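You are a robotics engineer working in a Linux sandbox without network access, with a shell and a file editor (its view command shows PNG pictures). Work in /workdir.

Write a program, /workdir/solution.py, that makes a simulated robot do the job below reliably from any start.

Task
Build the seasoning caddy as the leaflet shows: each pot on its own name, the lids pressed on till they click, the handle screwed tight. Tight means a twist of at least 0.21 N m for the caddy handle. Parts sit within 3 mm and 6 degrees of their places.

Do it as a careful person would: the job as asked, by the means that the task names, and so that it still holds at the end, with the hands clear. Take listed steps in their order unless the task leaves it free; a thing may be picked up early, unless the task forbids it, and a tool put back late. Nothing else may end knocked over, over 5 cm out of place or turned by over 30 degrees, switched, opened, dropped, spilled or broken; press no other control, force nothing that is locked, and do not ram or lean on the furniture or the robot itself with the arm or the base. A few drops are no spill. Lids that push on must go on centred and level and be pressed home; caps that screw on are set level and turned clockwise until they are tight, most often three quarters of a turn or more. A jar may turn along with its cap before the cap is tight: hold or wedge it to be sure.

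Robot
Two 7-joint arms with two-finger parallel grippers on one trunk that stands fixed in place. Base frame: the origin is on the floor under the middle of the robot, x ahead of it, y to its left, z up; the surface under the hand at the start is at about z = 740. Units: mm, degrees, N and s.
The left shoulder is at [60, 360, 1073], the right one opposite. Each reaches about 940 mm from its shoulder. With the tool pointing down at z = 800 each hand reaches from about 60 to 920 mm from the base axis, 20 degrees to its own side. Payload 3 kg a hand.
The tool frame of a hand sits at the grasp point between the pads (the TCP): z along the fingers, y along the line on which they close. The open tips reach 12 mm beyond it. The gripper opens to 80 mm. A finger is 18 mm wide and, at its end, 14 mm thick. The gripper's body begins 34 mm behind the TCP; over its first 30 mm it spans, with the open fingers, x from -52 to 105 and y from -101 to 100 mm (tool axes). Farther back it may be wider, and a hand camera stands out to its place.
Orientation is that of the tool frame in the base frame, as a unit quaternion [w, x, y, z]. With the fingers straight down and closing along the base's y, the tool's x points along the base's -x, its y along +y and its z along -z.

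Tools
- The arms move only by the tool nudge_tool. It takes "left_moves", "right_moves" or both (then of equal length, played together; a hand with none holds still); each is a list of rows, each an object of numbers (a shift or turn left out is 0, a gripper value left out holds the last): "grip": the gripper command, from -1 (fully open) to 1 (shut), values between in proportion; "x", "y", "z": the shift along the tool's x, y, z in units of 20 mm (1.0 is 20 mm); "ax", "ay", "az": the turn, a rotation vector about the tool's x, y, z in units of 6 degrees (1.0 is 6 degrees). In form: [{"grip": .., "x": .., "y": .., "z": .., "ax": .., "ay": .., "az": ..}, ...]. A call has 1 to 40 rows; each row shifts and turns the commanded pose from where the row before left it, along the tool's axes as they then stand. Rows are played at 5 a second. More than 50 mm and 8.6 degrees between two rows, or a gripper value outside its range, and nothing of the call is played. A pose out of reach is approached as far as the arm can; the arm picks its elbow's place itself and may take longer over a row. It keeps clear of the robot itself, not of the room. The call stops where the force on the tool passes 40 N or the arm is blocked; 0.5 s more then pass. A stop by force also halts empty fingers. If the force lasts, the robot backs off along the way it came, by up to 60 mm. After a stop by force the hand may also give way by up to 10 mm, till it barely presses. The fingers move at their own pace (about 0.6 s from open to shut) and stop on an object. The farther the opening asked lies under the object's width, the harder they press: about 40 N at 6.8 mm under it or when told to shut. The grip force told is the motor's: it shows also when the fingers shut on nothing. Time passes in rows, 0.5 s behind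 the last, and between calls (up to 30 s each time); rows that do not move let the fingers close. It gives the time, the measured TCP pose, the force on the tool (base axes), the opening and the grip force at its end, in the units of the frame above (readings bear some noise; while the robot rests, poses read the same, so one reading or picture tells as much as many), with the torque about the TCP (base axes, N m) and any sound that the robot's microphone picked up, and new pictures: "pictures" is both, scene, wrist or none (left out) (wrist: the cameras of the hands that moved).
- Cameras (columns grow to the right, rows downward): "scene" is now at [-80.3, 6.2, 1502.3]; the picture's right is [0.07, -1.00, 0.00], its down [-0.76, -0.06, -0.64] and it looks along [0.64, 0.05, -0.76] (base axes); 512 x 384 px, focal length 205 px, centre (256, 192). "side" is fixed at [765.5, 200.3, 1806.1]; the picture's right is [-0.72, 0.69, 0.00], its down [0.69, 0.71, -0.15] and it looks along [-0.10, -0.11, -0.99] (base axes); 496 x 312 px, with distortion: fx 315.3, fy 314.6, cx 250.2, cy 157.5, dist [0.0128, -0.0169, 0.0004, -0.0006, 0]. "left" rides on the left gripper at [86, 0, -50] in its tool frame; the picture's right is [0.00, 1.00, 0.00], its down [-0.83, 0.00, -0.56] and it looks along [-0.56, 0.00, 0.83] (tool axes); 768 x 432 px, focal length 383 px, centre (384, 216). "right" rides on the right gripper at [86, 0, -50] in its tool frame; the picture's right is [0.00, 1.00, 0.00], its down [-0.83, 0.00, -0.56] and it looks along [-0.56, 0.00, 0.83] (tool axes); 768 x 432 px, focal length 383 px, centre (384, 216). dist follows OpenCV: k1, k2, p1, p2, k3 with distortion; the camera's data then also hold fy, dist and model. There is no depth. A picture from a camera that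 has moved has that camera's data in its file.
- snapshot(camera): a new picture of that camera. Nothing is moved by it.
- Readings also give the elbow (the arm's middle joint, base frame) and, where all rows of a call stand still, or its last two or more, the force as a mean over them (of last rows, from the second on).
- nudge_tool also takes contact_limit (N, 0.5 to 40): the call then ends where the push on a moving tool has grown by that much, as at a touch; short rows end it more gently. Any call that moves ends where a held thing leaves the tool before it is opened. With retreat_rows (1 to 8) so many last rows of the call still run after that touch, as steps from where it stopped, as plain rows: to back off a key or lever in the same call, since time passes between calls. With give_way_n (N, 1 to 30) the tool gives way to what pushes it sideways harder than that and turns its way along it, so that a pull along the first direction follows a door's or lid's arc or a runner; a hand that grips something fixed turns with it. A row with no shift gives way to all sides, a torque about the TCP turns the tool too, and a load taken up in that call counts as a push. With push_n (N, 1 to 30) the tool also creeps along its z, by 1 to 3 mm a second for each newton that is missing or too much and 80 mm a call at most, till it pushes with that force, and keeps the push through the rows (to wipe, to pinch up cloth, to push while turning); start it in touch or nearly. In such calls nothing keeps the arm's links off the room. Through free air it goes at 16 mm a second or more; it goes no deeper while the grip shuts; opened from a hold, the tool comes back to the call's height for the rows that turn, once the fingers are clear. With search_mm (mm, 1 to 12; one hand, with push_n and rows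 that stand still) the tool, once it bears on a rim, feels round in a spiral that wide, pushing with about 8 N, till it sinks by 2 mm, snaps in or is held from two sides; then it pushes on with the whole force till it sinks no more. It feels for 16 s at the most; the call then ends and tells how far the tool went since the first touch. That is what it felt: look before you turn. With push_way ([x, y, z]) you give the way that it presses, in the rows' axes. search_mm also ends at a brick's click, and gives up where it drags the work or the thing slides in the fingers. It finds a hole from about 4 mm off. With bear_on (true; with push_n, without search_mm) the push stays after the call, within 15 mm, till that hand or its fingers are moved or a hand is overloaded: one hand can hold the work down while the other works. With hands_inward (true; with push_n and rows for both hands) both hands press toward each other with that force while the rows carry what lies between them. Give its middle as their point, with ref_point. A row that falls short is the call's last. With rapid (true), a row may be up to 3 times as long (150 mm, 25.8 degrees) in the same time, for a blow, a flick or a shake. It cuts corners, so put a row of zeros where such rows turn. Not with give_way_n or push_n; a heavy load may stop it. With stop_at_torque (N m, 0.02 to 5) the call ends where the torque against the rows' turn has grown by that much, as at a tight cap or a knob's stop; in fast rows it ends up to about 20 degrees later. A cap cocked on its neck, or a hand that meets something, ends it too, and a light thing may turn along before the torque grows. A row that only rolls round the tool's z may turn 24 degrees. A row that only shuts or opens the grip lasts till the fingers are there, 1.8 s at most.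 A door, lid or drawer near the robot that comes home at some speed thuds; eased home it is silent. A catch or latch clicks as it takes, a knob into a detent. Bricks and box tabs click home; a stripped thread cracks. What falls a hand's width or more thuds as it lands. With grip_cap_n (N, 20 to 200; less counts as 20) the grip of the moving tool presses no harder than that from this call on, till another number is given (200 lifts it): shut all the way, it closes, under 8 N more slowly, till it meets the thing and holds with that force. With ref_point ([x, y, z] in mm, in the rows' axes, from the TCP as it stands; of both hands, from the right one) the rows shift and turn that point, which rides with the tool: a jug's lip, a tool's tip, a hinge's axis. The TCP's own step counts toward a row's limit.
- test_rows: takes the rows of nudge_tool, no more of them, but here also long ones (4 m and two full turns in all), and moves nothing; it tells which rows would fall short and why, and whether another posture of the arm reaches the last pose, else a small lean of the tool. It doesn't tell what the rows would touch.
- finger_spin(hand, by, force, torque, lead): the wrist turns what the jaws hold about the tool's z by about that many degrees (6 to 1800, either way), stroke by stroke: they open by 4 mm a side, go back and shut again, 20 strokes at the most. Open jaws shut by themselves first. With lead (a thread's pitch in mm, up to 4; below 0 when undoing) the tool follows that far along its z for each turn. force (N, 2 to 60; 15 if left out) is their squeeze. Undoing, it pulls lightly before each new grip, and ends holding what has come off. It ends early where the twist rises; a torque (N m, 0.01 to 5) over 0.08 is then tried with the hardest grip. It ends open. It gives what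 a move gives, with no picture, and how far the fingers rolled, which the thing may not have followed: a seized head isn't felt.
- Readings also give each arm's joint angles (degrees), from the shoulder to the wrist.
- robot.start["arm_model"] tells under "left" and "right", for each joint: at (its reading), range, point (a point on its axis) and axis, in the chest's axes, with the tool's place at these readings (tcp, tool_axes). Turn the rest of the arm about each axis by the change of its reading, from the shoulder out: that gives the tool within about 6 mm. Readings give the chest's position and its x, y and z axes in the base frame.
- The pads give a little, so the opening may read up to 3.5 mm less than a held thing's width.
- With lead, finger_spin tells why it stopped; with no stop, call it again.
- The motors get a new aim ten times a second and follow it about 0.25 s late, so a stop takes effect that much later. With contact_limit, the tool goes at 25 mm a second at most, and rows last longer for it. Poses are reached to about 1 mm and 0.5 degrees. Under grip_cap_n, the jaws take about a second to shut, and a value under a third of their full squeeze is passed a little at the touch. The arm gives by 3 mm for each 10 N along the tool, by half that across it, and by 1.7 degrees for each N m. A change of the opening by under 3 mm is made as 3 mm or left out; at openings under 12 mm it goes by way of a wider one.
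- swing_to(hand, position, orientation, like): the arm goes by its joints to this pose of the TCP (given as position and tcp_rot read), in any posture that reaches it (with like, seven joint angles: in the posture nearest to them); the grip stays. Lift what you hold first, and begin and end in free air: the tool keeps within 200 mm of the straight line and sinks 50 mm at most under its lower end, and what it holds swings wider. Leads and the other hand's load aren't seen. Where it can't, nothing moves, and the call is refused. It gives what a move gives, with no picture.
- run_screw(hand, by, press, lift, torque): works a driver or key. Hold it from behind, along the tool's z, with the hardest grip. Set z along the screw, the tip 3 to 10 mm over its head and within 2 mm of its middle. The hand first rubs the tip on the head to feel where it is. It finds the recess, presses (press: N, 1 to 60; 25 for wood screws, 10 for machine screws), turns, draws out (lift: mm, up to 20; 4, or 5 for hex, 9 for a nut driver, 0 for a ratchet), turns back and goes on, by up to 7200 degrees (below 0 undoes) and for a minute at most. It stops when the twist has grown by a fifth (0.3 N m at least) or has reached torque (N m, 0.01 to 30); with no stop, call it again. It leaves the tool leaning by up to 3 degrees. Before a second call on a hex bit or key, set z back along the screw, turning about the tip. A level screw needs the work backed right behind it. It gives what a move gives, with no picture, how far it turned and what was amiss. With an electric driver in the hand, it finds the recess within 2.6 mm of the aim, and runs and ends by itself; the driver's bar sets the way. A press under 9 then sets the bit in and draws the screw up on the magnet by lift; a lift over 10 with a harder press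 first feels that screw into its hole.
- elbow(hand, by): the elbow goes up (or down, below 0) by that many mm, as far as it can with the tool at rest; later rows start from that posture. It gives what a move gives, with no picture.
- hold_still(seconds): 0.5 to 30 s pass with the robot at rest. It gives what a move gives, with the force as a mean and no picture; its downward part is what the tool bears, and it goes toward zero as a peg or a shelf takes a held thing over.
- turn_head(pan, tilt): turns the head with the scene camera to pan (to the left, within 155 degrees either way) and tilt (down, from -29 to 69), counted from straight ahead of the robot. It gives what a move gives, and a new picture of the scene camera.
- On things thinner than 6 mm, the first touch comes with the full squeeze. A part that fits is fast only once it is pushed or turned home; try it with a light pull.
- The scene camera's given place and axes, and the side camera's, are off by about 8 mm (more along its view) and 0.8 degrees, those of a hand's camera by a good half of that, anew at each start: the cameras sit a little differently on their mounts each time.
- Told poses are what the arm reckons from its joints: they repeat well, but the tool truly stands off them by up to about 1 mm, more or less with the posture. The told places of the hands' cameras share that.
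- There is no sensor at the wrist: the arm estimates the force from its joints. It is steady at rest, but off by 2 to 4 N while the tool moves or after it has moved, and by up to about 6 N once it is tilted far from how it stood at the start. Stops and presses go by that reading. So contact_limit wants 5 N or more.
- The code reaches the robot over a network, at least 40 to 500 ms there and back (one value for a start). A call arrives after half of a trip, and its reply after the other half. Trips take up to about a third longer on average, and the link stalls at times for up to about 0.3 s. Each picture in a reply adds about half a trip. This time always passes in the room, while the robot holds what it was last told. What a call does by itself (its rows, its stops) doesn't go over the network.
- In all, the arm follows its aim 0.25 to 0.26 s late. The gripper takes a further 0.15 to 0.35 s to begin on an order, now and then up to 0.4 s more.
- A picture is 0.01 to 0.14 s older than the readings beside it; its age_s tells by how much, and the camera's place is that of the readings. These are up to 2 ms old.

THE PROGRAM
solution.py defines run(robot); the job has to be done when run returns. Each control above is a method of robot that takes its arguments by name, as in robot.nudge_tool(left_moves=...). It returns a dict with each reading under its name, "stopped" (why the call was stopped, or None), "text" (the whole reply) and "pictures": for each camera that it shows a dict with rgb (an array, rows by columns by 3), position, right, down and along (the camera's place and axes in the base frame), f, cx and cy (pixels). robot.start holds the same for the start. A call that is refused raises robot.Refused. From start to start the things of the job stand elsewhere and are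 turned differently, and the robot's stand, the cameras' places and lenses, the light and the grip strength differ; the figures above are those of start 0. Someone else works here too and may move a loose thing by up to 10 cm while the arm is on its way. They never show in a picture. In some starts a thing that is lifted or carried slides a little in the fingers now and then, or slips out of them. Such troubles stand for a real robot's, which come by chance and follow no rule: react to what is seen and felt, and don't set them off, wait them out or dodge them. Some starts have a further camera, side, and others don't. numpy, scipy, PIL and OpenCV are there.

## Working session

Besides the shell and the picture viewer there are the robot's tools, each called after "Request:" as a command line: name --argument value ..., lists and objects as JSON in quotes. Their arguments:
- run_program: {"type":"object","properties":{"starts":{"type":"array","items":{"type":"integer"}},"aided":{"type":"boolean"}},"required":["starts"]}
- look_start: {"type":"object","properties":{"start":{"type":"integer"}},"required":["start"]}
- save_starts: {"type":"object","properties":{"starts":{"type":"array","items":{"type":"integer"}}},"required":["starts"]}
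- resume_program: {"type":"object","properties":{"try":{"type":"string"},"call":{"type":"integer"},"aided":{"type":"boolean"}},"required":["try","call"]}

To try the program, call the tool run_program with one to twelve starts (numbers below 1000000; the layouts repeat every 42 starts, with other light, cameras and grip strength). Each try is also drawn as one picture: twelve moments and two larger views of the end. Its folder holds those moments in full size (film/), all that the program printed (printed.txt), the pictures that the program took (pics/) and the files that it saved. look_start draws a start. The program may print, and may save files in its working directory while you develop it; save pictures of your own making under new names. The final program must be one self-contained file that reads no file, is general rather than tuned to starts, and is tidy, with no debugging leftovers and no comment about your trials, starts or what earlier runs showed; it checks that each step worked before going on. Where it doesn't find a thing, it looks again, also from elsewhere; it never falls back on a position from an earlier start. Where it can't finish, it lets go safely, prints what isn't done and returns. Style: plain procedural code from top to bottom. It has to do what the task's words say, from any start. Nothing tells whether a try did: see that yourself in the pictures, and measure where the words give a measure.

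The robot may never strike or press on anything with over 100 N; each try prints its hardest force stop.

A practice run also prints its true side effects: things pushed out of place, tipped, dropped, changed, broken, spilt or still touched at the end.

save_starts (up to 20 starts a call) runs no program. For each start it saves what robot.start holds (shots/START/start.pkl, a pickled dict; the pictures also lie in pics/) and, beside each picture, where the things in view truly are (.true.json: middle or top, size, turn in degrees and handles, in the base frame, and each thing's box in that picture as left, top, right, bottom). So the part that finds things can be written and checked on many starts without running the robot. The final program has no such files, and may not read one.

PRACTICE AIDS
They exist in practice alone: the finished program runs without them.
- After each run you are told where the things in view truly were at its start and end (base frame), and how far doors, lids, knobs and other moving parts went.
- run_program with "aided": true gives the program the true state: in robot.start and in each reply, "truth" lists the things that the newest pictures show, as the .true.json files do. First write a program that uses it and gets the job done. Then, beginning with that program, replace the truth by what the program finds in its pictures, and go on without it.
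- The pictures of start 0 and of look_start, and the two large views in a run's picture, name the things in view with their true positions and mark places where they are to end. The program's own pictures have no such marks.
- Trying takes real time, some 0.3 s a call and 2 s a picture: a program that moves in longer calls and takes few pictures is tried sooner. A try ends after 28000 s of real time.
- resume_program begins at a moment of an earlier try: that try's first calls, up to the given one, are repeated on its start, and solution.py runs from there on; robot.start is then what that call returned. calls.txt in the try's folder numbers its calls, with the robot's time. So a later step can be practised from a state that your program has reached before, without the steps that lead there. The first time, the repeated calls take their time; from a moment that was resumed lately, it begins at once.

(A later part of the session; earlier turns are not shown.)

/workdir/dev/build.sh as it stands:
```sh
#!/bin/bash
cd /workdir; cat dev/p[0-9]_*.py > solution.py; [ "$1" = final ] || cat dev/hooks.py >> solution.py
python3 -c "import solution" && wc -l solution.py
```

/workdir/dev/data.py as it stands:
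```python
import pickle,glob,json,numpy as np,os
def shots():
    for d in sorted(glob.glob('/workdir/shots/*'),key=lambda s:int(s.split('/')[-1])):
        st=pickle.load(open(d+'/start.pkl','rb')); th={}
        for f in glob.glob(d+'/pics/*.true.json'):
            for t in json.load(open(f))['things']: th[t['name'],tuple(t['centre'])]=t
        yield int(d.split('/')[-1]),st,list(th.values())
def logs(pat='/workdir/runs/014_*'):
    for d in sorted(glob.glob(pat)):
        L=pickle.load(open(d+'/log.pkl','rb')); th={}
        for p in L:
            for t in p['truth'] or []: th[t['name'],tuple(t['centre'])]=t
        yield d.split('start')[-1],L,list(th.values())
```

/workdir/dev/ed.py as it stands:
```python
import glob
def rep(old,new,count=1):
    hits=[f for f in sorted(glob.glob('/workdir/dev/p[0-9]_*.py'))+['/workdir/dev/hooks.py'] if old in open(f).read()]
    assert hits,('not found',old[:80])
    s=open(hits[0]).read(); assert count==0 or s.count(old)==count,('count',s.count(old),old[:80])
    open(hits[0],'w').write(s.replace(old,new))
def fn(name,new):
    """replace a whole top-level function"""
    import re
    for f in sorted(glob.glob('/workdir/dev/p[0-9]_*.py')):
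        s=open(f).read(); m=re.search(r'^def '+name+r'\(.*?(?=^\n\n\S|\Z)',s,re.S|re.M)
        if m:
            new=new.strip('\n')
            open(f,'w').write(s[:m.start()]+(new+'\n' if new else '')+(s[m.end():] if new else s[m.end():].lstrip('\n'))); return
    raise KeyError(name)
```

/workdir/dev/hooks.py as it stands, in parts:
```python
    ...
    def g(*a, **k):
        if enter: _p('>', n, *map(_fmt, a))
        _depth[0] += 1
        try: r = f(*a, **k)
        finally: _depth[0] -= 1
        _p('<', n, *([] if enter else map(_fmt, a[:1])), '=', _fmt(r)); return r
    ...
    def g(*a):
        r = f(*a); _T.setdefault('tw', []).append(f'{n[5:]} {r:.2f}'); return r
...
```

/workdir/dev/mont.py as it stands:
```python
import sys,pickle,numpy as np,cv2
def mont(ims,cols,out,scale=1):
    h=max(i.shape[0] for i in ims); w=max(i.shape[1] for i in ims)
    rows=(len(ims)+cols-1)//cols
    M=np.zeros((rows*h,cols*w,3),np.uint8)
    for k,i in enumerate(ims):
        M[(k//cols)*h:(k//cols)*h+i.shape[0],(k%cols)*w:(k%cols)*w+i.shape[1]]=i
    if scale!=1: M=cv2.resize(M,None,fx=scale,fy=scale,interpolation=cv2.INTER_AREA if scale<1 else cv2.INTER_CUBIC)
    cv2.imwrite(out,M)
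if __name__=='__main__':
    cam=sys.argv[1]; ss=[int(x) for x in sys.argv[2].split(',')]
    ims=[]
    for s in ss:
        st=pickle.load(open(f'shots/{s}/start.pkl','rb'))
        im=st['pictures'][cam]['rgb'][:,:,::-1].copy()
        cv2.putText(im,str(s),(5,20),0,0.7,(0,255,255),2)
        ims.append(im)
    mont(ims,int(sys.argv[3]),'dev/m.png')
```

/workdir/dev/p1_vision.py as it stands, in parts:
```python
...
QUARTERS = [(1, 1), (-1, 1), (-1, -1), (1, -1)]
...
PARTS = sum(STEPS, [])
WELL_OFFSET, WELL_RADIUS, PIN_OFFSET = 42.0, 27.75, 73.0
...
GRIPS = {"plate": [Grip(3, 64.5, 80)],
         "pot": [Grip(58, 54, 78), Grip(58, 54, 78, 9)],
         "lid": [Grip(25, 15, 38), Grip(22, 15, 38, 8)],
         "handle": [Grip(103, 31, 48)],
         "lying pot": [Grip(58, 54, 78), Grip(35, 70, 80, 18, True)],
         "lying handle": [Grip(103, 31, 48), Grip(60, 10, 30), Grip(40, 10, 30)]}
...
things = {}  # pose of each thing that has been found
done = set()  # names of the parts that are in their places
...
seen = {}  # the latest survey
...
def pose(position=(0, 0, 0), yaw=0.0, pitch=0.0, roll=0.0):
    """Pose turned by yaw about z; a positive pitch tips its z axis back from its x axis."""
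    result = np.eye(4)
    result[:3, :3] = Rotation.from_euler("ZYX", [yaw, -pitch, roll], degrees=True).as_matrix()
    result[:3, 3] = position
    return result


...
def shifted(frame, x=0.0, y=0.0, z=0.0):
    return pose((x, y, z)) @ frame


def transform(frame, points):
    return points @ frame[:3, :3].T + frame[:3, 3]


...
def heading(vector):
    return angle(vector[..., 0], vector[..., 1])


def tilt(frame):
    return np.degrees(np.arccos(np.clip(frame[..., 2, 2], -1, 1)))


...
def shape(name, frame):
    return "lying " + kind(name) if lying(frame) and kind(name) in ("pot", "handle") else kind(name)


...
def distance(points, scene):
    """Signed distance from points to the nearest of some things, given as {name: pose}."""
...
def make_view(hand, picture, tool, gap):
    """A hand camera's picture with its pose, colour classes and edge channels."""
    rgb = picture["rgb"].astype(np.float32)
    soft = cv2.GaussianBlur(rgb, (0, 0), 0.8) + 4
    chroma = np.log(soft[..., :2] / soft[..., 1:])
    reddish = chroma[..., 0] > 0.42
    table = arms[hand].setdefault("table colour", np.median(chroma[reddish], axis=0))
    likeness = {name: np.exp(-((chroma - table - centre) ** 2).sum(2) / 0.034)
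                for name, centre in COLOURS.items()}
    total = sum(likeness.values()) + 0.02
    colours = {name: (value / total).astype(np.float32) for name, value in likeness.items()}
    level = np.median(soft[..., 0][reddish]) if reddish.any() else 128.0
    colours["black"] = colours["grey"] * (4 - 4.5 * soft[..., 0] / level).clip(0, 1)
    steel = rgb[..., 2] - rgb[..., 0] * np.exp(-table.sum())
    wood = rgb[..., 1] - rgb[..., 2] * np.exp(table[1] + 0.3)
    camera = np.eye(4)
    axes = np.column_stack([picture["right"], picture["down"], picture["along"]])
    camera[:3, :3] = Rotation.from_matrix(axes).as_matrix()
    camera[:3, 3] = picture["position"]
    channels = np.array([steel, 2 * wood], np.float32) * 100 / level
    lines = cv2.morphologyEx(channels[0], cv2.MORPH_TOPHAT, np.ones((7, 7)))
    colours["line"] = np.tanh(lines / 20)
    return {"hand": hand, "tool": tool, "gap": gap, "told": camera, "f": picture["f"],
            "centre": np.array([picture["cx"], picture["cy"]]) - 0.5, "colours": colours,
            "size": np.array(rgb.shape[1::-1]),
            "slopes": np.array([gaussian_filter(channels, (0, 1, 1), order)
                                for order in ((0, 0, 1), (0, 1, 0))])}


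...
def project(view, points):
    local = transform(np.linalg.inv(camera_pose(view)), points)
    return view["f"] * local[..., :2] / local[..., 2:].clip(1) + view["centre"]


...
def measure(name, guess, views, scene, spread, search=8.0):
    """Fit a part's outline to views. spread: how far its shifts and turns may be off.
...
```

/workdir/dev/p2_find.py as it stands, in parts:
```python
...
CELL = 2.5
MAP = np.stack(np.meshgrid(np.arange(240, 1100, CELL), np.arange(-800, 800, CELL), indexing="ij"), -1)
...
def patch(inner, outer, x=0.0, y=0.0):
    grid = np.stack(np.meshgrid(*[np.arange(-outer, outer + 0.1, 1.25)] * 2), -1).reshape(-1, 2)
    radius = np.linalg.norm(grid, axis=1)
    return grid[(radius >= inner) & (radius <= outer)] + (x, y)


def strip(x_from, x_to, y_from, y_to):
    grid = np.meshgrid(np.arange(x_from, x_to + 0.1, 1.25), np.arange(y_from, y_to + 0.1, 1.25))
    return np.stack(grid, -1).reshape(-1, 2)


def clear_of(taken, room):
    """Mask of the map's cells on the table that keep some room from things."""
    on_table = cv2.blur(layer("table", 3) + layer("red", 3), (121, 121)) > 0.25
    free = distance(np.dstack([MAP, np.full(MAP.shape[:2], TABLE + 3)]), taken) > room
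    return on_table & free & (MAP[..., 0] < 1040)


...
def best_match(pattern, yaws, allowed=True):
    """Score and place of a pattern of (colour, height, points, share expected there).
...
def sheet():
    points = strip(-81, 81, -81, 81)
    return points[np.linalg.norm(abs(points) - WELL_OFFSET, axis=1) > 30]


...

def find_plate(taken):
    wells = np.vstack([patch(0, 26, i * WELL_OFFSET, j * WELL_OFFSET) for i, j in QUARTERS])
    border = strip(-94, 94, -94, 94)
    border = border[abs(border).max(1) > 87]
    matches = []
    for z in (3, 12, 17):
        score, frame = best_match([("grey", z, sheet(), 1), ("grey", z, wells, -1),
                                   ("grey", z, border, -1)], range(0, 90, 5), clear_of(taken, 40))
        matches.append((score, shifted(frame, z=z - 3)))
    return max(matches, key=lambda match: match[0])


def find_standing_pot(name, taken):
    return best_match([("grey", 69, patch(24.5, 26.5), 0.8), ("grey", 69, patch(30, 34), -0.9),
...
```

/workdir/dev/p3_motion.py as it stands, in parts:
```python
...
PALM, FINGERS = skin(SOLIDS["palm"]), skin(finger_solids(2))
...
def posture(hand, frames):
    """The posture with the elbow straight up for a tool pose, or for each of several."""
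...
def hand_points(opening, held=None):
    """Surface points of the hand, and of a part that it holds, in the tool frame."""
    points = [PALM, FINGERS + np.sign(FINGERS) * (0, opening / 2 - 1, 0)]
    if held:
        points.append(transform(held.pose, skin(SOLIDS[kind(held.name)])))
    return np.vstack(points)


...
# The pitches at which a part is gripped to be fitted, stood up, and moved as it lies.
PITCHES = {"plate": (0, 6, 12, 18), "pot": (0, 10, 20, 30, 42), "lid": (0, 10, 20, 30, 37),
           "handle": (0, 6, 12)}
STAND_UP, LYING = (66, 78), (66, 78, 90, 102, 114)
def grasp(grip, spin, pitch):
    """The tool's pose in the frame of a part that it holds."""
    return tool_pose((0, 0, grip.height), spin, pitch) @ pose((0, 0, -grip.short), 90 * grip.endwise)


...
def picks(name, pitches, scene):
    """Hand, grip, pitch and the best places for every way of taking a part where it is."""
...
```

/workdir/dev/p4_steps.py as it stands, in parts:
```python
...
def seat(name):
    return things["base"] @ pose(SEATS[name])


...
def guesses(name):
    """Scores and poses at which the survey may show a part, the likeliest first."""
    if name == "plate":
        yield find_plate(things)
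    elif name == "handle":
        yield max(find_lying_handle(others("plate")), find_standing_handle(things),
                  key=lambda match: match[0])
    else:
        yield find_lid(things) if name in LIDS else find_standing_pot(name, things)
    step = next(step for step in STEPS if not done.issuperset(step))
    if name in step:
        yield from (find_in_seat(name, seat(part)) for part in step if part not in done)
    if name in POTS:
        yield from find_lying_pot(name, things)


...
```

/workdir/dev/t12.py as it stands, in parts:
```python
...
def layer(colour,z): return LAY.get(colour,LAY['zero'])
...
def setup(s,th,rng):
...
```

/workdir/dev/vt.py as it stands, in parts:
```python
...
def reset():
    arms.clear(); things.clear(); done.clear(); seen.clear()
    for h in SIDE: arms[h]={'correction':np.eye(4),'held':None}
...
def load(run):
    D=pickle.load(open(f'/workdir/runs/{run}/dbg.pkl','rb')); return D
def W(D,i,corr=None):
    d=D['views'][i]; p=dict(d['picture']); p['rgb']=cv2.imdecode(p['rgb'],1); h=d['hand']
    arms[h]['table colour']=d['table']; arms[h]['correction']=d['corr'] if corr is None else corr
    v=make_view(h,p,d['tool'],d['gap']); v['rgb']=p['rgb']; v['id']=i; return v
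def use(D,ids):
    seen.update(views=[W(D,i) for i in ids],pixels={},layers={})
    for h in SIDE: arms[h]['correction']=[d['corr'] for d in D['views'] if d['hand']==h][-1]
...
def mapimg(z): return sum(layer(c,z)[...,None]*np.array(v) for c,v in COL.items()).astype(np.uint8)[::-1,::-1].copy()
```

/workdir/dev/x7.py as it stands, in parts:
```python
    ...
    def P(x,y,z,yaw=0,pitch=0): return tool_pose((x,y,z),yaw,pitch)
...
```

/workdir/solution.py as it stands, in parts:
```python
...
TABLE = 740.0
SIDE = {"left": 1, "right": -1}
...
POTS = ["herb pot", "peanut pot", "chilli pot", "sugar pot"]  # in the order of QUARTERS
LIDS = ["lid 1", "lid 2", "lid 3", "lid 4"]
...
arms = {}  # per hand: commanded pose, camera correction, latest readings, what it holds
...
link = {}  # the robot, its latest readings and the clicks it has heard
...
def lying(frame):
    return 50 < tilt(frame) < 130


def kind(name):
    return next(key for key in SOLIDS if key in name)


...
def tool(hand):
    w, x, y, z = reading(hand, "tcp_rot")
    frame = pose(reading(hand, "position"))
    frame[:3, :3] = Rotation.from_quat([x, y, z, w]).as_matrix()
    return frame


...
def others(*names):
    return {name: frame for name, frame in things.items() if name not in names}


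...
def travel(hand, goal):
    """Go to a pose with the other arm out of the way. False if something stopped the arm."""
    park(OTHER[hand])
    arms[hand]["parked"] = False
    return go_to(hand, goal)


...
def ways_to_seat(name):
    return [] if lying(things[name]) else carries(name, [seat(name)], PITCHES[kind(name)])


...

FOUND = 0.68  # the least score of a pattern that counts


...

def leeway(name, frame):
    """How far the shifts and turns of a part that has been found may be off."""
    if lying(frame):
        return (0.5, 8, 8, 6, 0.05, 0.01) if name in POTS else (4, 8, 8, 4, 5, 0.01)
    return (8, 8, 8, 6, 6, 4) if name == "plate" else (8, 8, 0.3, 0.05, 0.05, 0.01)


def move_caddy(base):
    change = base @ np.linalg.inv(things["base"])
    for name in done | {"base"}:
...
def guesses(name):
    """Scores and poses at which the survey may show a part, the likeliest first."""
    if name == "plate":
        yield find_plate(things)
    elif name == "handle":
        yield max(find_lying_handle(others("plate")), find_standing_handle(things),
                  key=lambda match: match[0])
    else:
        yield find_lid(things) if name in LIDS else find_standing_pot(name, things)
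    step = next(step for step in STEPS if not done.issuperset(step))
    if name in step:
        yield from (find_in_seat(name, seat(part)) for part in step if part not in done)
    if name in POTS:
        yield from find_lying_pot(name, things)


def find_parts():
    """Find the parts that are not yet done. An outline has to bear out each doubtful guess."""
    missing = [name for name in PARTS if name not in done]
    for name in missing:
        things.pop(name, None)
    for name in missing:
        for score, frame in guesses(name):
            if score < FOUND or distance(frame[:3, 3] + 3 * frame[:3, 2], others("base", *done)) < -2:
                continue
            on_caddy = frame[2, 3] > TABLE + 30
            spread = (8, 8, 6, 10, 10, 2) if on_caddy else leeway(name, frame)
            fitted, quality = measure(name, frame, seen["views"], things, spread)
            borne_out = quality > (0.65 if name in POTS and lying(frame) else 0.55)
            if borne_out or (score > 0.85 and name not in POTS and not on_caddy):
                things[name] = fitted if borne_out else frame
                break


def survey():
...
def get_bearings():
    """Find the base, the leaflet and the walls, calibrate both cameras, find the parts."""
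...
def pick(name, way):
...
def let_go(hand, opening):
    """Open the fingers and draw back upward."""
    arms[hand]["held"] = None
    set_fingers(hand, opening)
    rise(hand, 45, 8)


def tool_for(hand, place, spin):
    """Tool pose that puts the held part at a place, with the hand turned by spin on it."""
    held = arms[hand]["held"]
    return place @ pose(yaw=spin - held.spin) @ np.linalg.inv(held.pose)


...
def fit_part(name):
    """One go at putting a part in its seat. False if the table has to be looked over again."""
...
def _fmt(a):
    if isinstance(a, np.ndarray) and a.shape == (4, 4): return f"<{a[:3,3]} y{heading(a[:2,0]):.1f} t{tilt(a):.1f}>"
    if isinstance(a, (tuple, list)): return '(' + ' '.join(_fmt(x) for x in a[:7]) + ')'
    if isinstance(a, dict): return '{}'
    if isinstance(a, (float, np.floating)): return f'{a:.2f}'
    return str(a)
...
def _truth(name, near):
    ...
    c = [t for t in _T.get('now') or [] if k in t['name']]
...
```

```bash
cd /workdir/dev; cat > t14.py <<'E'
exec(open('/workdir/dev/vt.py').read())
reset(); D=load('031_start62'); V_=D['views']
hi=[i for i,v in enumerate(V_) if abs(v['tool'][2,3]-1075)<4]; print(hi[:30])
ids=hi[8:16]; use(D,ids); t=[t for i in ids for t in V_[i]['truth'] if 'well' in t['name']][0]; print({k:t[k] for k in ('centre','yaw','tilt')})
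c=np.array(t['centre']); ims=[]
for v in seen['views']:
    p=project(v,c[None])[0]
    if (p>20).all() and (p<v['size']-20).all():
        M=np.array([[-1.2,0,160+1.2*p[0]],[0,-1.2,160+1.2*p[1]]]); ims.append(cv2.warpAffine(v['rgb'][:,:,::-1],M,(320,320),flags=cv2.INTER_CUBIC))
ims=ims[:3]
r,k=np.rint((c[:2]-MAP[0,0])/CELL).astype(int)
for z in (15,30,45): ims.append(cv2.resize(mapimg(z)[::-1,::-1][r-64:r+64,k-64:k+64][::-1,::-1],(320,320)))
mont(ims,3,'/workdir/dev/m.png')
E
python3 t14.py
```

```text
[0, 1, 2, 3, 4, 5, 6, 7, 17, 18, 19, 20, 21, 22, 23, 24, 27, 28, 29, 30, 31, 32, 33, 34, 35, 36, 37, 38, 39, 40]
{'centre': [793.0, -324.0, 741.0], 'yaw': 11.0, 'tilt': 0}
```

View /workdir/dev/m.png

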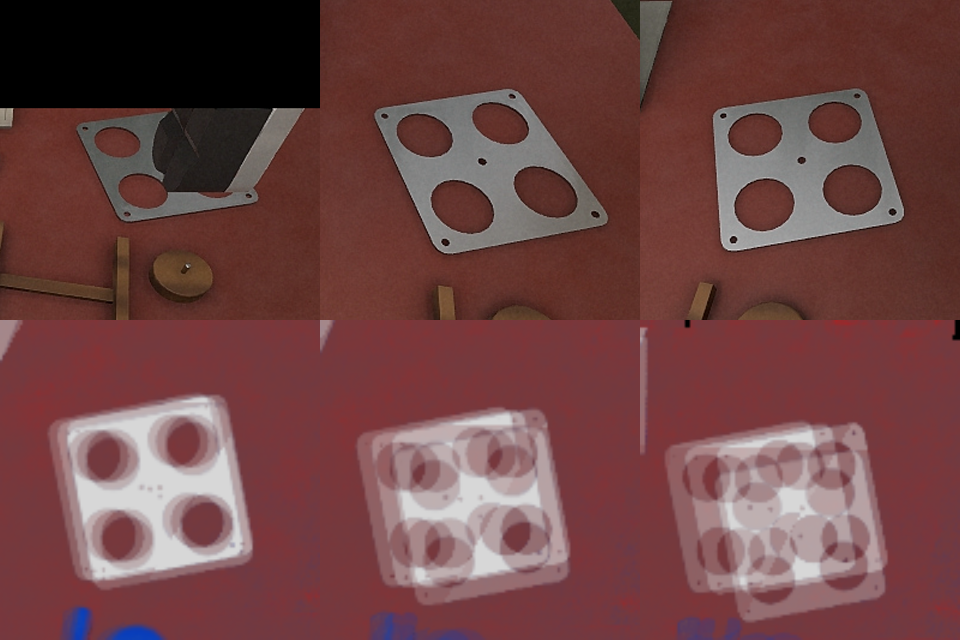

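```bash
cd /workdir/dev; sed -i 's/ids=hi\[8:16\]/ids=hi[16:24]/' t14.py; python3 t14.py | tail -1; python3 - <<'E'
exec(open('/workdir/dev/vt.py').read())
a=cv2.imread('/workdir/dev/m.png'); ims=[]
for run,xy in (('030_start13',(900,-280,760)),):
    reset(); D=load(run); print(D['views'][-1]['things']['leaflet'][:3,3],heading(D['views'][-1]['things']['leaflet'][:2,0]),[t['centre'] for t in D['views'][2]['truth']+D['views'][1]['truth'] if 'lid' in t['name']])
    for i in range(8):
        v=W(D,i); p=project(v,np.array([xy],float))[0]
        if (p>20).all() and (p<v['size']-20).all():
            M=np.array([[-1.2,0,160+1.2*p[0]],[0,-1.2,160+1.2*p[1]]]); ims.append(cv2.warpAffine(v['rgb'][:,:,::-1],M,(320,320),flags=cv2.INTER_CUBIC))
ims=(ims+[ims[0]*0]*3)[:3]
cv2.imwrite('/workdir/dev/m.png',np.vstack([a,np.hstack(ims)]))
E
```

```text
{'centre': [702.0, -62.0, 770.0], 'yaw': 57.0, 'tilt': 12}
[832.5 -20.  740. ] 2.0 [[481.0, 115.0, 754.0], [637.0, 352.0, 754.0], [931.0, -324.0, 754.0], [770.0, -342.0, 754.0], [481.0, 115.0, 754.0], [637.0, 352.0, 754.0], [931.0, -324.0, 754.0], [770.0, -342.0, 754.0]]
```

View /workdir/dev/m.png

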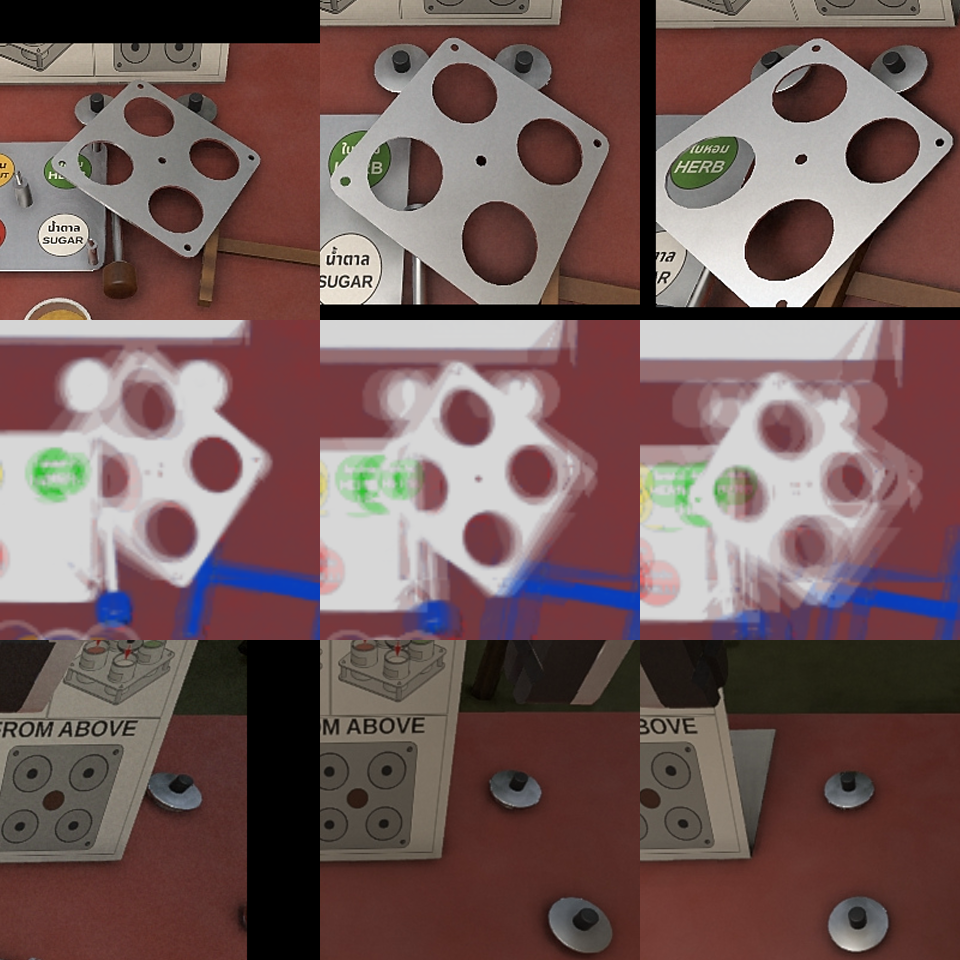

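```bash
cd /workdir/dev; cat > t13.py <<'E'
__name__='x'
exec(open('/workdir/dev/t12.py').read())
S={s:(st,th) for s,st,th in shots() if s in (13,21)}
setup(13,S[13][1],random.Random(13)); things['leaflet']=pose((832.5,-20,740),2)@pose(pitch=-27); name=min(things,key=lambda n:np.linalg.norm(things[n][:2,3]-(931,-324)))
for grip in GRIPS['lid']:
  for pitch in (20,25,30,-25,-30,-37,-45,-55):
    spins=np.arange(0,360,3); P=np.array([things[name]@grasp(grip,sp,pitch) for sp in spins]); J,reach,el=posture('right',P); o=[]
    for i in np.nonzero(reach<717)[0]:
        pl=transform(P[i],hand_points(grip.opening)); d=distance(pl,{'leaflet':things['leaflet']}).min()
        if d>1.5 and pl[:len(PALM),2].min()>750: o.append('[s%d r%.0f J5 %.0f b%.0f t%.0f d%.0f]'%(spins[i],reach[i],J[4][i],J[5][i],J[6][i],d))
    print(grip.short,pitch,*o[::max(1,len(o)//4)][:4])
setup(21,S[21][1],random.Random(21)); H=things['handle']; print('handle',H[:3,3],heading(H[:2,2]),'base',things['base'][:2,3],'leaflet',things['leaflet'][:2,3])
for n in PARTS[:-1]: things[n]=seat(n); done.add(n)
print([(h,g.height,p,round(pl[0].cost)) for h,g,p,pl in picks('handle',LYING,things)])
E
python3 t13.py
```

```text
0 20
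0 25
0 30
0 -25
0 -30
0 -37 [s204 r711 J5 34 b24 t132 d3] [s207 r712 J5 35 b26 t128 d5] [s210 r714 J5 37 b29 t124 d7] [s213 r716 J5 37 b32 t121 d10]
0 -45 [s201 r703 J5 65 b14 t133 d2] [s207 r707 J5 60 b20 t116 d7] [s213 r711 J5 58 b26 t107 d14] [s219 r715 J5 56 b32 t102 d23]
0 -55 [s201 r700 J5 115 b16 t124 d4] [s207 r701 J5 101 b21 t111 d10] [s213 r705 J5 88 b26 t95 d18] [s219 r711 J5 79 b32 t86 d28]
8 20
8 25
8 30
8 -25
8 -30 [s204 r714 J5 21 b32 t-218 d2] [s207 r716 J5 23 b34 t-222 d5]
8 -37 [s201 r705 J5 33 b20 t135 d2] [s204 r706 J5 36 b23 t130 d4] [s207 r708 J5 37 b25 t126 d7] [s210 r710 J5 39 b27 t122 d10]
8 -45 [s201 r697 J5 72 b14 t133 d4] [s207 r702 J5 64 b19 t113 d10] [s213 r706 J5 60 b25 t104 d18] [s219 r711 J5 58 b32 t99 d28]
8 -55 [s198 r693 J5 129 b16 t132 d3] [s204 r694 J5 113 b19 t117 d10] [s210 r699 J5 96 b23 t95 d19] [s216 r705 J5 84 b29 t84 d29]
handle [ 783.71 -110.68  752.  ] 77.76516524180504 base [668. 122.] leaflet [817.5 120. ]
[]
```

```bash
cd /workdir/dev; cat > e4.py <<'E'
from ed import *
rep('''"lid": (0, 10, 20, 30, 37),''','''"lid": (0, 10, 20, 30, 37, 53),''')
fn('find_plate','''
def find_plate(taken):
    """Some matches, the best first. A plate that has fallen may rest on anything, and aslant."""
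    wells = np.vstack([patch(0, 26, i * WELL_OFFSET, j * WELL_OFFSET) for i, j in QUARTERS])
    border = strip(-94, 94, -94, 94)
    border = border[abs(border).max(1) > 87]
    room, matches = clear_of(taken, -8), []
    for z in (3, 12, 17, 24, 32, 42, 52, 62, 73):
        score, frame = best_match([("grey", z, sheet(), 1), ("grey", z, wells, -0.9),
                                   ("grey", z, border, -0.8)], range(0, 90, 5), room)
        matches.append((score, shifted(frame, z=z - 3)))
    return sorted(matches, key=lambda match: -match[0])[:3]
''')
E
python3 e4.py; timeout 300 python3 t12.py 13 | cut -c1-200; cat > t15.py <<'E'
exec(open('/workdir/dev/vt.py').read())
reset(); D=load('031_start62'); V_=D['views']
for i in (27,35,43):
    use(D,range(i,i+8)); things.update(V_[i]['things']); [things.pop(n,None) for n in PARTS]
    t=[t for j in range(i,i+8) for t in V_[j]['truth'] if 'well' in t['name']][0]; t0=time.time()
    for sc,T in find_plate(things):
        F,q=measure('plate',T,seen['views'],things,(10,10,12,25,25,6)); F2,q2=measure('plate',F,seen['views'],things,(10,10,12,25,25,6))
        print(i,'%.2f'%sc,T[:3,3],round(heading(T[:2,0])),'q%.2f'%q,F[:3,3],round(tilt(F)),'q%.2f'%q2,F2[:3,3],round(tilt(F2)),t['centre'],t['tilt'],round(time.time()-t0))
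E
python3 t15.py
```

```text
13 | lid 1>204r-53 20l0[ 931. -324.]
27 0.78 [707.5 -70.  754. ] 50 q0.88 [702.86 -60.97 765.88] 12 q0.88 [702.85 -60.96 765.89] 12 [702.0, -62.0, 770.0] 12 7
27 0.78 [702.5 -67.5 761. ] 50 q0.88 [702.85 -60.97 765.88] 12 q0.88 [702.85 -60.96 765.89] 12 [702.0, -62.0, 770.0] 12 9
27 0.77 [710. -70. 749.] 50 q0.88 [702.86 -60.97 765.87] 12 q0.88 [702.85 -60.96 765.89] 12 [702.0, -62.0, 770.0] 12 11
35 0.79 [707.5 -67.5 754. ] 50 q0.90 [703.24 -60.82 765.61] 12 q0.90 [703.23 -60.82 765.63] 12 [702.0, -62.0, 770.0] 12 7
35 0.78 [702.5 -67.5 761. ] 55 q0.90 [703.23 -60.82 765.62] 12 q0.90 [703.23 -60.82 765.63] 12 [702.0, -62.0, 770.0] 12 9
35 0.78 [710.  -67.5 749. ] 50 q0.90 [703.25 -60.82 765.61] 12 q0.90 [703.23 -60.82 765.63] 12 [702.0, -62.0, 770.0] 12 11
43 0.79 [707.5 -70.  754. ] 50 q0.87 [703.12 -60.78 765.7 ] 12 q0.87 [703.11 -60.77 765.72] 12 [702.0, -62.0, 770.0] 12 7
43 0.78 [702.5 -70.  761. ] 50 q0.87 [703.11 -60.77 765.71] 12 q0.87 [703.11 -60.77 765.72] 12 [702.0, -62.0, 770.0] 12 9
43 0.77 [710. -70. 749.] 50 q0.87 [703.12 -60.78 765.7 ] 12 q0.87 [703.11 -60.77 765.72] 12 [702.0, -62.0, 770.0] 12 11
```

```bash
cd /workdir/dev; cat > e5.py <<'E'
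from ed import *
rep("        yield find_plate(things)\n","        yield from find_plate(things)\n")
rep('''FOUND = 0.68  # the least score of a pattern that counts
''','''FOUND = {"plate": 0.55, "pot": 0.68, "lid": 0.68, "handle": 0.68}  # the least scores that count
''')
fn('leeway','''
def leeway(name, frame):
    """How far the shifts and turns of a part that has been found may be off."""
    if name == "plate":
        return 10, 10, 12, 20, 20, 6
    if lying(frame):
        return (0.5, 8, 8, 6, 0.05, 0.01) if name in POTS else (4, 8, 8, 4, 5, 0.01)
    return (8, 8, 6, 10, 10, 2) if frame[2, 3] > TABLE + 30 else (8, 8, 0.3, 0.05, 0.05, 0.01)
''')
fn('find_parts','''
def find_parts():
    """Find the parts that are not yet done. An outline has to bear out each doubtful guess."""
    missing = [name for name in PARTS if name not in done]
    for name in missing:
        things.pop(name, None)
    for name in missing:
        for score, frame in guesses(name):
            inside_another = distance(frame[:3, 3] + 3 * frame[:3, 2], others("base", *done)) < -2
            if score < FOUND[kind(name)] or inside_another:
                continue
            fitted, quality = measure(name, frame, seen["views"], things, leeway(name, frame))
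            borne_out = quality > (0.65 if shape(name, frame) == "lying pot" else 0.55)
            if borne_out or (score > 0.9 and name not in POTS and frame[2, 3] < TABLE + 20):
                things[name] = fitted if borne_out else frame
                break
''')
E
python3 e5.py; cat > x8.py <<'E'

def _run(robot):
    link.update(robot=robot, readings=robot.start, clicks=0)
    for hand in SIDE:
        arms[hand] = {"aim": tool(hand), "correction": np.eye(4), "held": None, "parked": False}
    get_bearings()
    B = things["base"][:3, 3]
    near = lambda names: min((n for n in names if n in things), key=lambda n: np.linalg.norm(things[n][:2, 3] - (560, 0)))
    spots = [(B + (25, -60, 0), 70), (things[near(LIDS)][:3, 3] + (0, -35, 0), 55), (B + (6, 5, 0), 70), (things[near(POTS)][:3, 3] + (0, -45, 0), 90)]
    for p, z in spots + [(None, None)]:
        for k in range(3):
            ways = "plate" in things and ways_to_seat("plate")
            t = _truth("plate", B)
            print('plate', _fmt(things.get("plate")), 'truth', t and (t['centre'], t['tilt']), 'way', ways and (round(ways[0].cost), ways[0].hand, ways[0].pitch))
            if p is None:
                if fit_part("plate"): print('seated'); return
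            elif ways and pick("plate", ways[0]):
                h = ways[0].hand
                travel(h, tool_for(h, pose((p[0], p[1], TABLE + z), heading(things["base"][:2, 0]) + 8), ways[0].drop_spin))
                let_go(h, 80); survey(); break
            survey()
E
cd ..; dev/build.sh; cat dev/x8.py >> solution.py
```

```text
1532 solution.py
```

Request:
run_program --starts '[36,20]' --aided true

```text
start 36: the program ran to its end; ended at 633 s after 319 calls; force stops 0; side effects: none; picture: runs/033_start36/film.png
truly, at the start (base frame, mm): caddy base middle [531.0, 8.0, 766.0], turned -114.0 degrees; caddy well plate middle [630.0, -220.0, 755.0], turned -90.0 degrees; chilli seasoning pot middle [655.0, 378.0, 775.0], turned -68.0 degrees; sugar seasoning pot middle [874.0, 308.0, 775.0], turned -37.0 degrees; peanut seasoning pot middle [722.0, 239.0, 775.0], turned -94.0 degrees; herb seasoning pot middle [483.0, 195.0, 775.0], turned 58.0 degrees; seasoning pot lid middle [748.0, -21.0, 754.0], turned 124.0 degrees; seasoning pot lid middle [615.0, 226.0, 754.0], turned 59.0 degrees; seasoning pot lid middle [757.0, -368.0, 754.0], turned 162.0 degrees; seasoning pot lid middle [777.0, -229.0, 754.0], turned 40.0 degrees; caddy handle middle [543.0, -374.0, 754.0], turned 23.0 degrees; wooden plate rest middle [630.0, -220.0, 747.0], turned -90.0 degrees; wooden peg stand middle [620.0, -355.0, 751.0], turned -90.0 degrees
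truly, at the end (base frame, mm): caddy base middle [531.0, 8.0, 766.0], turned -114.0 degrees; caddy well plate middle [554.0, -46.0, 748.0], turned -105.0 degrees; chilli seasoning pot middle [655.0, 378.0, 775.0], turned -68.0 degrees; sugar seasoning pot middle [874.0, 308.0, 775.0], turned -37.0 degrees; peanut seasoning pot middle [722.0, 239.0, 775.0], turned -94.0 degrees; herb seasoning pot middle [483.0, 195.0, 775.0], turned 58.0 degrees; seasoning pot lid middle [748.0, -21.0, 754.0], turned 124.0 degrees; seasoning pot lid middle [615.0, 226.0, 754.0], turned 59.0 degrees; seasoning pot lid middle [757.0, -368.0, 754.0], turned 162.0 degrees; seasoning pot lid middle [777.0, -229.0, 754.0], turned 40.0 degrees; caddy handle middle [543.0, -374.0, 754.0], turned 23.0 degrees; wooden peg stand middle [620.0, -355.0, 751.0], turned -90.0 degrees; wooden plate rest middle [630.0, -220.0, 747.0], turned -90.0 degrees
plate <[ 630.7 -219.4  754.1] y0.1 t0.3> truth ([630.0, -220.0, 755.0], 0) way (12, 'right', -6)
plate None truth ([554.0, -46.0, 748.0], 0) way False
plate None truth ([554.0, -46.0, 748.0], 0) way False
plate None truth ([554.0, -46.0, 748.0], 0) way False
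plate None truth ([554.0, -46.0, 748.0], 0) way False
plate None truth ([554.0, -46.0, 748.0], 0) way False
plate None truth ([554.0, -46.0, 748.0], 0) way False
plate None truth ([554.0, -46.0, 748.0], 0) way False
plate None truth ([554.0, -46.0, 748.0], 0) way False
plate None truth ([554.0, -46.0, 748.0], 0) way False
plate None truth ([554.0, -46.0, 748.0], 0) way False
plate None truth ([554.0, -46.0, 748.0], 0) way False
plate None truth ([554.0, -46.0, 748.0], 0) way False
cpu 249 views 122 time 633.1 done 0 elbow 233 surveys 14

start 20: the program ran to its end; ended at 649 s after 318 calls; force stops 0; side effects: none; picture: runs/033_start20/film.png
truly, at the start (base frame, mm): caddy base middle [670.0, 80.0, 766.0], turned -90.0 degrees; caddy well plate middle [815.0, -266.0, 741.0], turned 10.0 degrees; chilli seasoning pot middle [848.0, 369.0, 775.0], turned -102.0 degrees; sugar seasoning pot middle [604.0, 296.0, 775.0], turned -114.0 degrees; peanut seasoning pot middle [498.0, 27.0, 775.0], turned -65.0 degrees; herb seasoning pot middle [718.0, 258.0, 775.0], turned 30.0 degrees; seasoning pot lid middle [690.0, 341.0, 754.0], turned 84.0 degrees; seasoning pot lid middle [479.0, 139.0, 754.0], turned 47.0 degrees; seasoning pot lid middle [790.0, -100.0, 754.0], turned 19.0 degrees; seasoning pot lid middle [801.0, 7.0, 754.0], turned -164.0 degrees; caddy handle middle [612.0, -17.0, 754.0], turned -89.0 degrees; wooden plate rest middle [607.0, -174.0, 747.0], turned -100.0 degrees; wooden peg stand middle [620.0, -305.0, 751.0], turned -90.0 degrees
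truly, at the end (base frame, mm): caddy base middle [670.0, 80.0, 766.0], turned -90.0 degrees; caddy well plate middle [690.0, 20.0, 771.0], turned 98.0 degrees; chilli seasoning pot middle [848.0, 369.0, 775.0], turned -102.0 degrees; sugar seasoning pot middle [604.0, 296.0, 775.0], turned -114.0 degrees; peanut seasoning pot middle [498.0, 27.0, 775.0], turned -65.0 degrees; herb seasoning pot middle [718.0, 258.0, 775.0], turned 30.0 degrees; seasoning pot lid middle [690.0, 341.0, 754.0], turned 84.0 degrees; seasoning pot lid middle [479.0, 139.0, 754.0], turned 47.0 degrees; seasoning pot lid middle [790.0, -100.0, 754.0], turned 19.0 degrees; seasoning pot lid middle [806.0, 9.0, 754.0], turned -164.0 degrees; caddy handle middle [612.0, -17.0, 754.0], turned -89.0 degrees; wooden peg stand middle [620.0, -305.0, 751.0], turned -90.0 degrees; wooden plate rest middle [607.0, -174.0, 747.0], turned -100.0 degrees
plate <[ 814.  -266.3  738.8] y10.3 t0.1> truth ([815.0, -266.0, 741.0], 0) way (4, 'right', 0)
plate None truth ([690.0, 20.0, 771.0], 21) way False
plate None truth ([690.0, 20.0, 771.0], 21) way False
plate None truth ([690.0, 20.0, 771.0], 21) way False
plate None truth ([690.0, 20.0, 771.0], 21) way False
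plate None truth ([690.0, 20.0, 771.0], 21) way False
plate None truth ([690.0, 20.0, 771.0], 21) way False
plate None truth ([690.0, 20.0, 771.0], 21) way False
plate None truth ([690.0, 20.0, 771.0], 21) way False
plate None truth ([690.0, 20.0, 771.0], 21) way False
plate None truth ([690.0, 20.0, 771.0], 21) way False
plate None truth ([690.0, 20.0, 771.0], 21) way False
plate None truth ([690.0, 20.0, 771.0], 21) way False
cpu 275 views 122 time 648.5 done 0 elbow 191 surveys 14
```

```bash
cd /workdir/dev; cat > t14.py <<'E'
exec(open('/workdir/dev/vt.py').read())
ims=[]
for run in sys.argv[1:]:
    reset(); D=load(run); V_=D['views']; n=len(V_); ids=range(n-24,n-16); use(D,ids)
    t=[t for i in ids for t in V_[i]['truth'] if 'well' in t['name']][0]; c=np.array(t['centre']); o=[]
    for v in seen['views']:
        p=project(v,c[None])[0]
        if (p>40).all() and (p<v['size']-40).all():
            M=np.array([[-1.2,0,160+1.2*p[0]],[0,-1.2,160+1.2*p[1]]]); o.append(cv2.warpAffine(v['rgb'][:,:,::-1],M,(320,320),flags=cv2.INTER_CUBIC))
    ims+=(o*2)[:2]
    r,k=np.rint((c[:2]-MAP[0,0])/CELL).astype(int)
    ims.append(cv2.resize(mapimg(int(c[2]-738))[::-1,::-1][r-64:r+64,k-64:k+64][::-1,::-1],(320,320)))
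mont(ims,3,'/workdir/dev/m.png')
E
python3 t14.py 033_start36 033_start20; grep -h "find_plate\|measure  plate" ../runs/033_start36/trace.txt | sed -n 5,9p | cut -c1-230;  grep -h "find_plate\|measure  plate" ../runs/033_start20/trace.txt | sed -n 5,9p | cut -c1-230
```

```text
   136   measure  plate #18 q0.40 step [ 5.1 -6.5 -1.1 -0.4 -0.1 -4.9] at [472.2 -23.6 749.4] tilt 0.4 truth-est [ 81.8 -22.4  -1.4] tilt 0
   136   measure  plate #18 q0.18 step [ 1.1  4.6  4.3 -0.7 -0.4 -4.4] at [468.6  35.1 745.8] tilt 0.8 truth-est [ 85.4 -81.1   2.2] tilt 0
   136   measure  plate #18 q0.40 step [ 5.5 -8.9 -6.1 -0.4 -0.1 -4.9] at [472.2 -23.6 749.4] tilt 0.4 truth-est [ 81.8 -22.4  -1.4] tilt 0
   136   measure  plate #18 q0.20 step [ 5.  -3.5 -3.8  7.6 -8.7 -1.4] at [524.7   2.1 773.6] tilt 11.6 truth-est [ 29.3 -48.1 -25.6] tilt 0
   179   < find_plate {} = ((0.68 <[465. -30. 749.] y85.0 t0.0>) (0.68 <[472.5  32.5 740. ] y70.0 t0.0>) (0.67 <[465.  -27.5 754. ] y80.0 t0.0>))
   139   measure  plate #18 q0.25 step [-0.9  9.5  1.5 -3.1  0.7  0.2] at [669.1 162.1 743. ] tilt 3.1 truth-est [  20.9 -142.1   28. ] tilt 21
   139   measure  plate #18 q0.24 step [ 3.9  9.5 -7.3 -3.   0.6  0.2] at [669.  162.1 743.2] tilt 3.0 truth-est [  21.  -142.1   27.8] tilt 21
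   139   measure  plate #18 q0.18 step [-4.4  2.9 -7.7  2.2  3.2 -2.7] at [607.6   9.2 747.8] tilt 3.9 truth-est [82.4 10.8 23.2] tilt 21
   139   measure  plate #18 q0.34 step [ -1.8  -0.2 -22.6  -1.7  -8.3  -0.1] at [667.3  79.5 754.9] tilt 8.5 truth-est [ 22.7 -59.5  16.1] tilt 21
   182   < find_plate {} = ((0.68 <[617.5  10.  740. ] y10.0 t0.0>) (0.67 <[612.5   7.5 749. ] y15.0 t0.0>) (0.66 <[610.  10. 754.] y15.0 t0.0>))
```

View /workdir/dev/m.png

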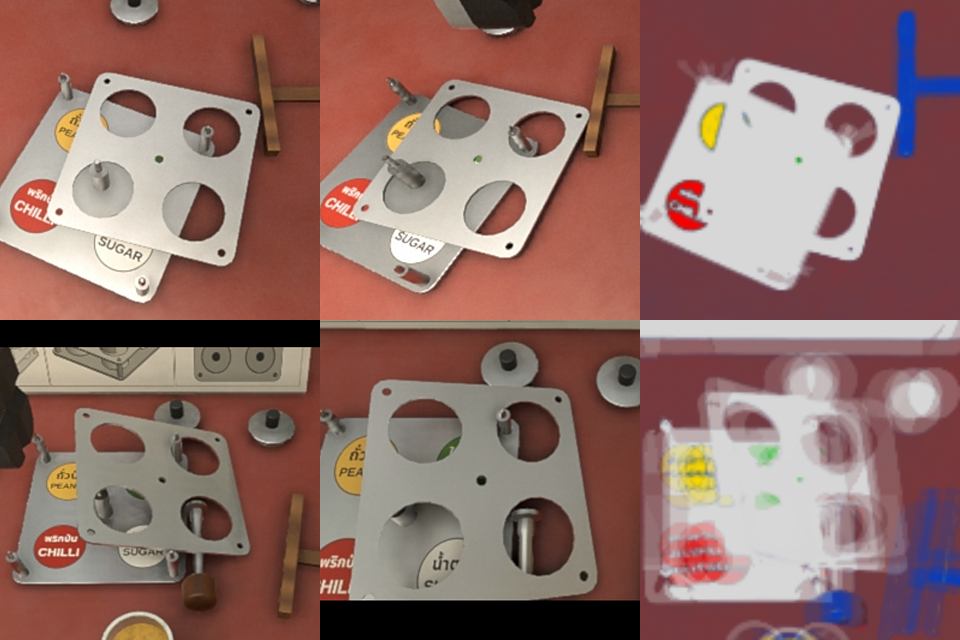

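```bash
cd /workdir/dev
cat > e6.py <<'E'
from ed import *
rep('''    colours["line"] = np.tanh(lines / 20)
''','''    colours["line"] = np.tanh(lines / 20)
    slopes = np.array([gaussian_filter(channels, (0, 1, 1), order) for order in ((0, 0, 1), (0, 1, 0))])
    colours["edge"] = np.tanh((np.hypot(*slopes[:, 0]) / 3) ** 2)
''')
rep('''            "size": np.array(rgb.shape[1::-1]),
            "slopes": np.array([gaussian_filter(channels, (0, 1, 1), order)
                                for order in ((0, 0, 1), (0, 1, 0))])}''','''            "size": np.array(rgb.shape[1::-1]), "slopes": slopes}''')
E
python3 e6.py; cat > t14.py <<'E'
exec(open('/workdir/dev/vt.py').read())
ims=[]
for run in sys.argv[1:]:
    reset(); D=load(run); V_=D['views']; n=len(V_); ids=range(n-24,n-16); use(D,ids); things.update(V_[n-24]['things']); [things.pop(k,None) for k in PARTS]
    t=[t for i in ids for t in V_[i]['truth'] if 'well' in t['name']][0]; c=np.array(t['centre'])
    r,k=np.rint((c[:2]-MAP[0,0])/CELL).astype(int)
    for dz in (-15,0,15): ims.append(cv2.resize(np.dstack([layer('edge',int(c[2]-738+dz))[r-64:r+64,k-64:k+64][::-1,::-1]*255]*3).astype(np.uint8),(300,300)))
    res=[]
    for p,ro in ((0,0),(15,0),(-15,0),(0,15),(0,-15)):
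        F,q=measure('plate',pose(c-(0,0,1.5),t['yaw'],p,ro),seen['views'],things,leeway('plate',None)); res.append('q%.2f t%.0f'%(q,tilt(F)))
    print(run,t['tilt'],res)
mont(ims,3,'/workdir/dev/m.png')
E
python3 t14.py 033_start36 033_start20 031_start62
```

```text
033_start36 0 ['q0.99 t0', 'q0.99 t0', 'q0.99 t0', 'q0.99 t0', 'q0.99 t0']
033_start20 21 ['q0.88 t21', 'q0.88 t21', 'q0.78 t20', 'q0.88 t21', 'q0.88 t21']
031_start62 12 ['q0.90 t12', 'q0.90 t12', 'q0.90 t12', 'q0.90 t12', 'q0.90 t12']
```

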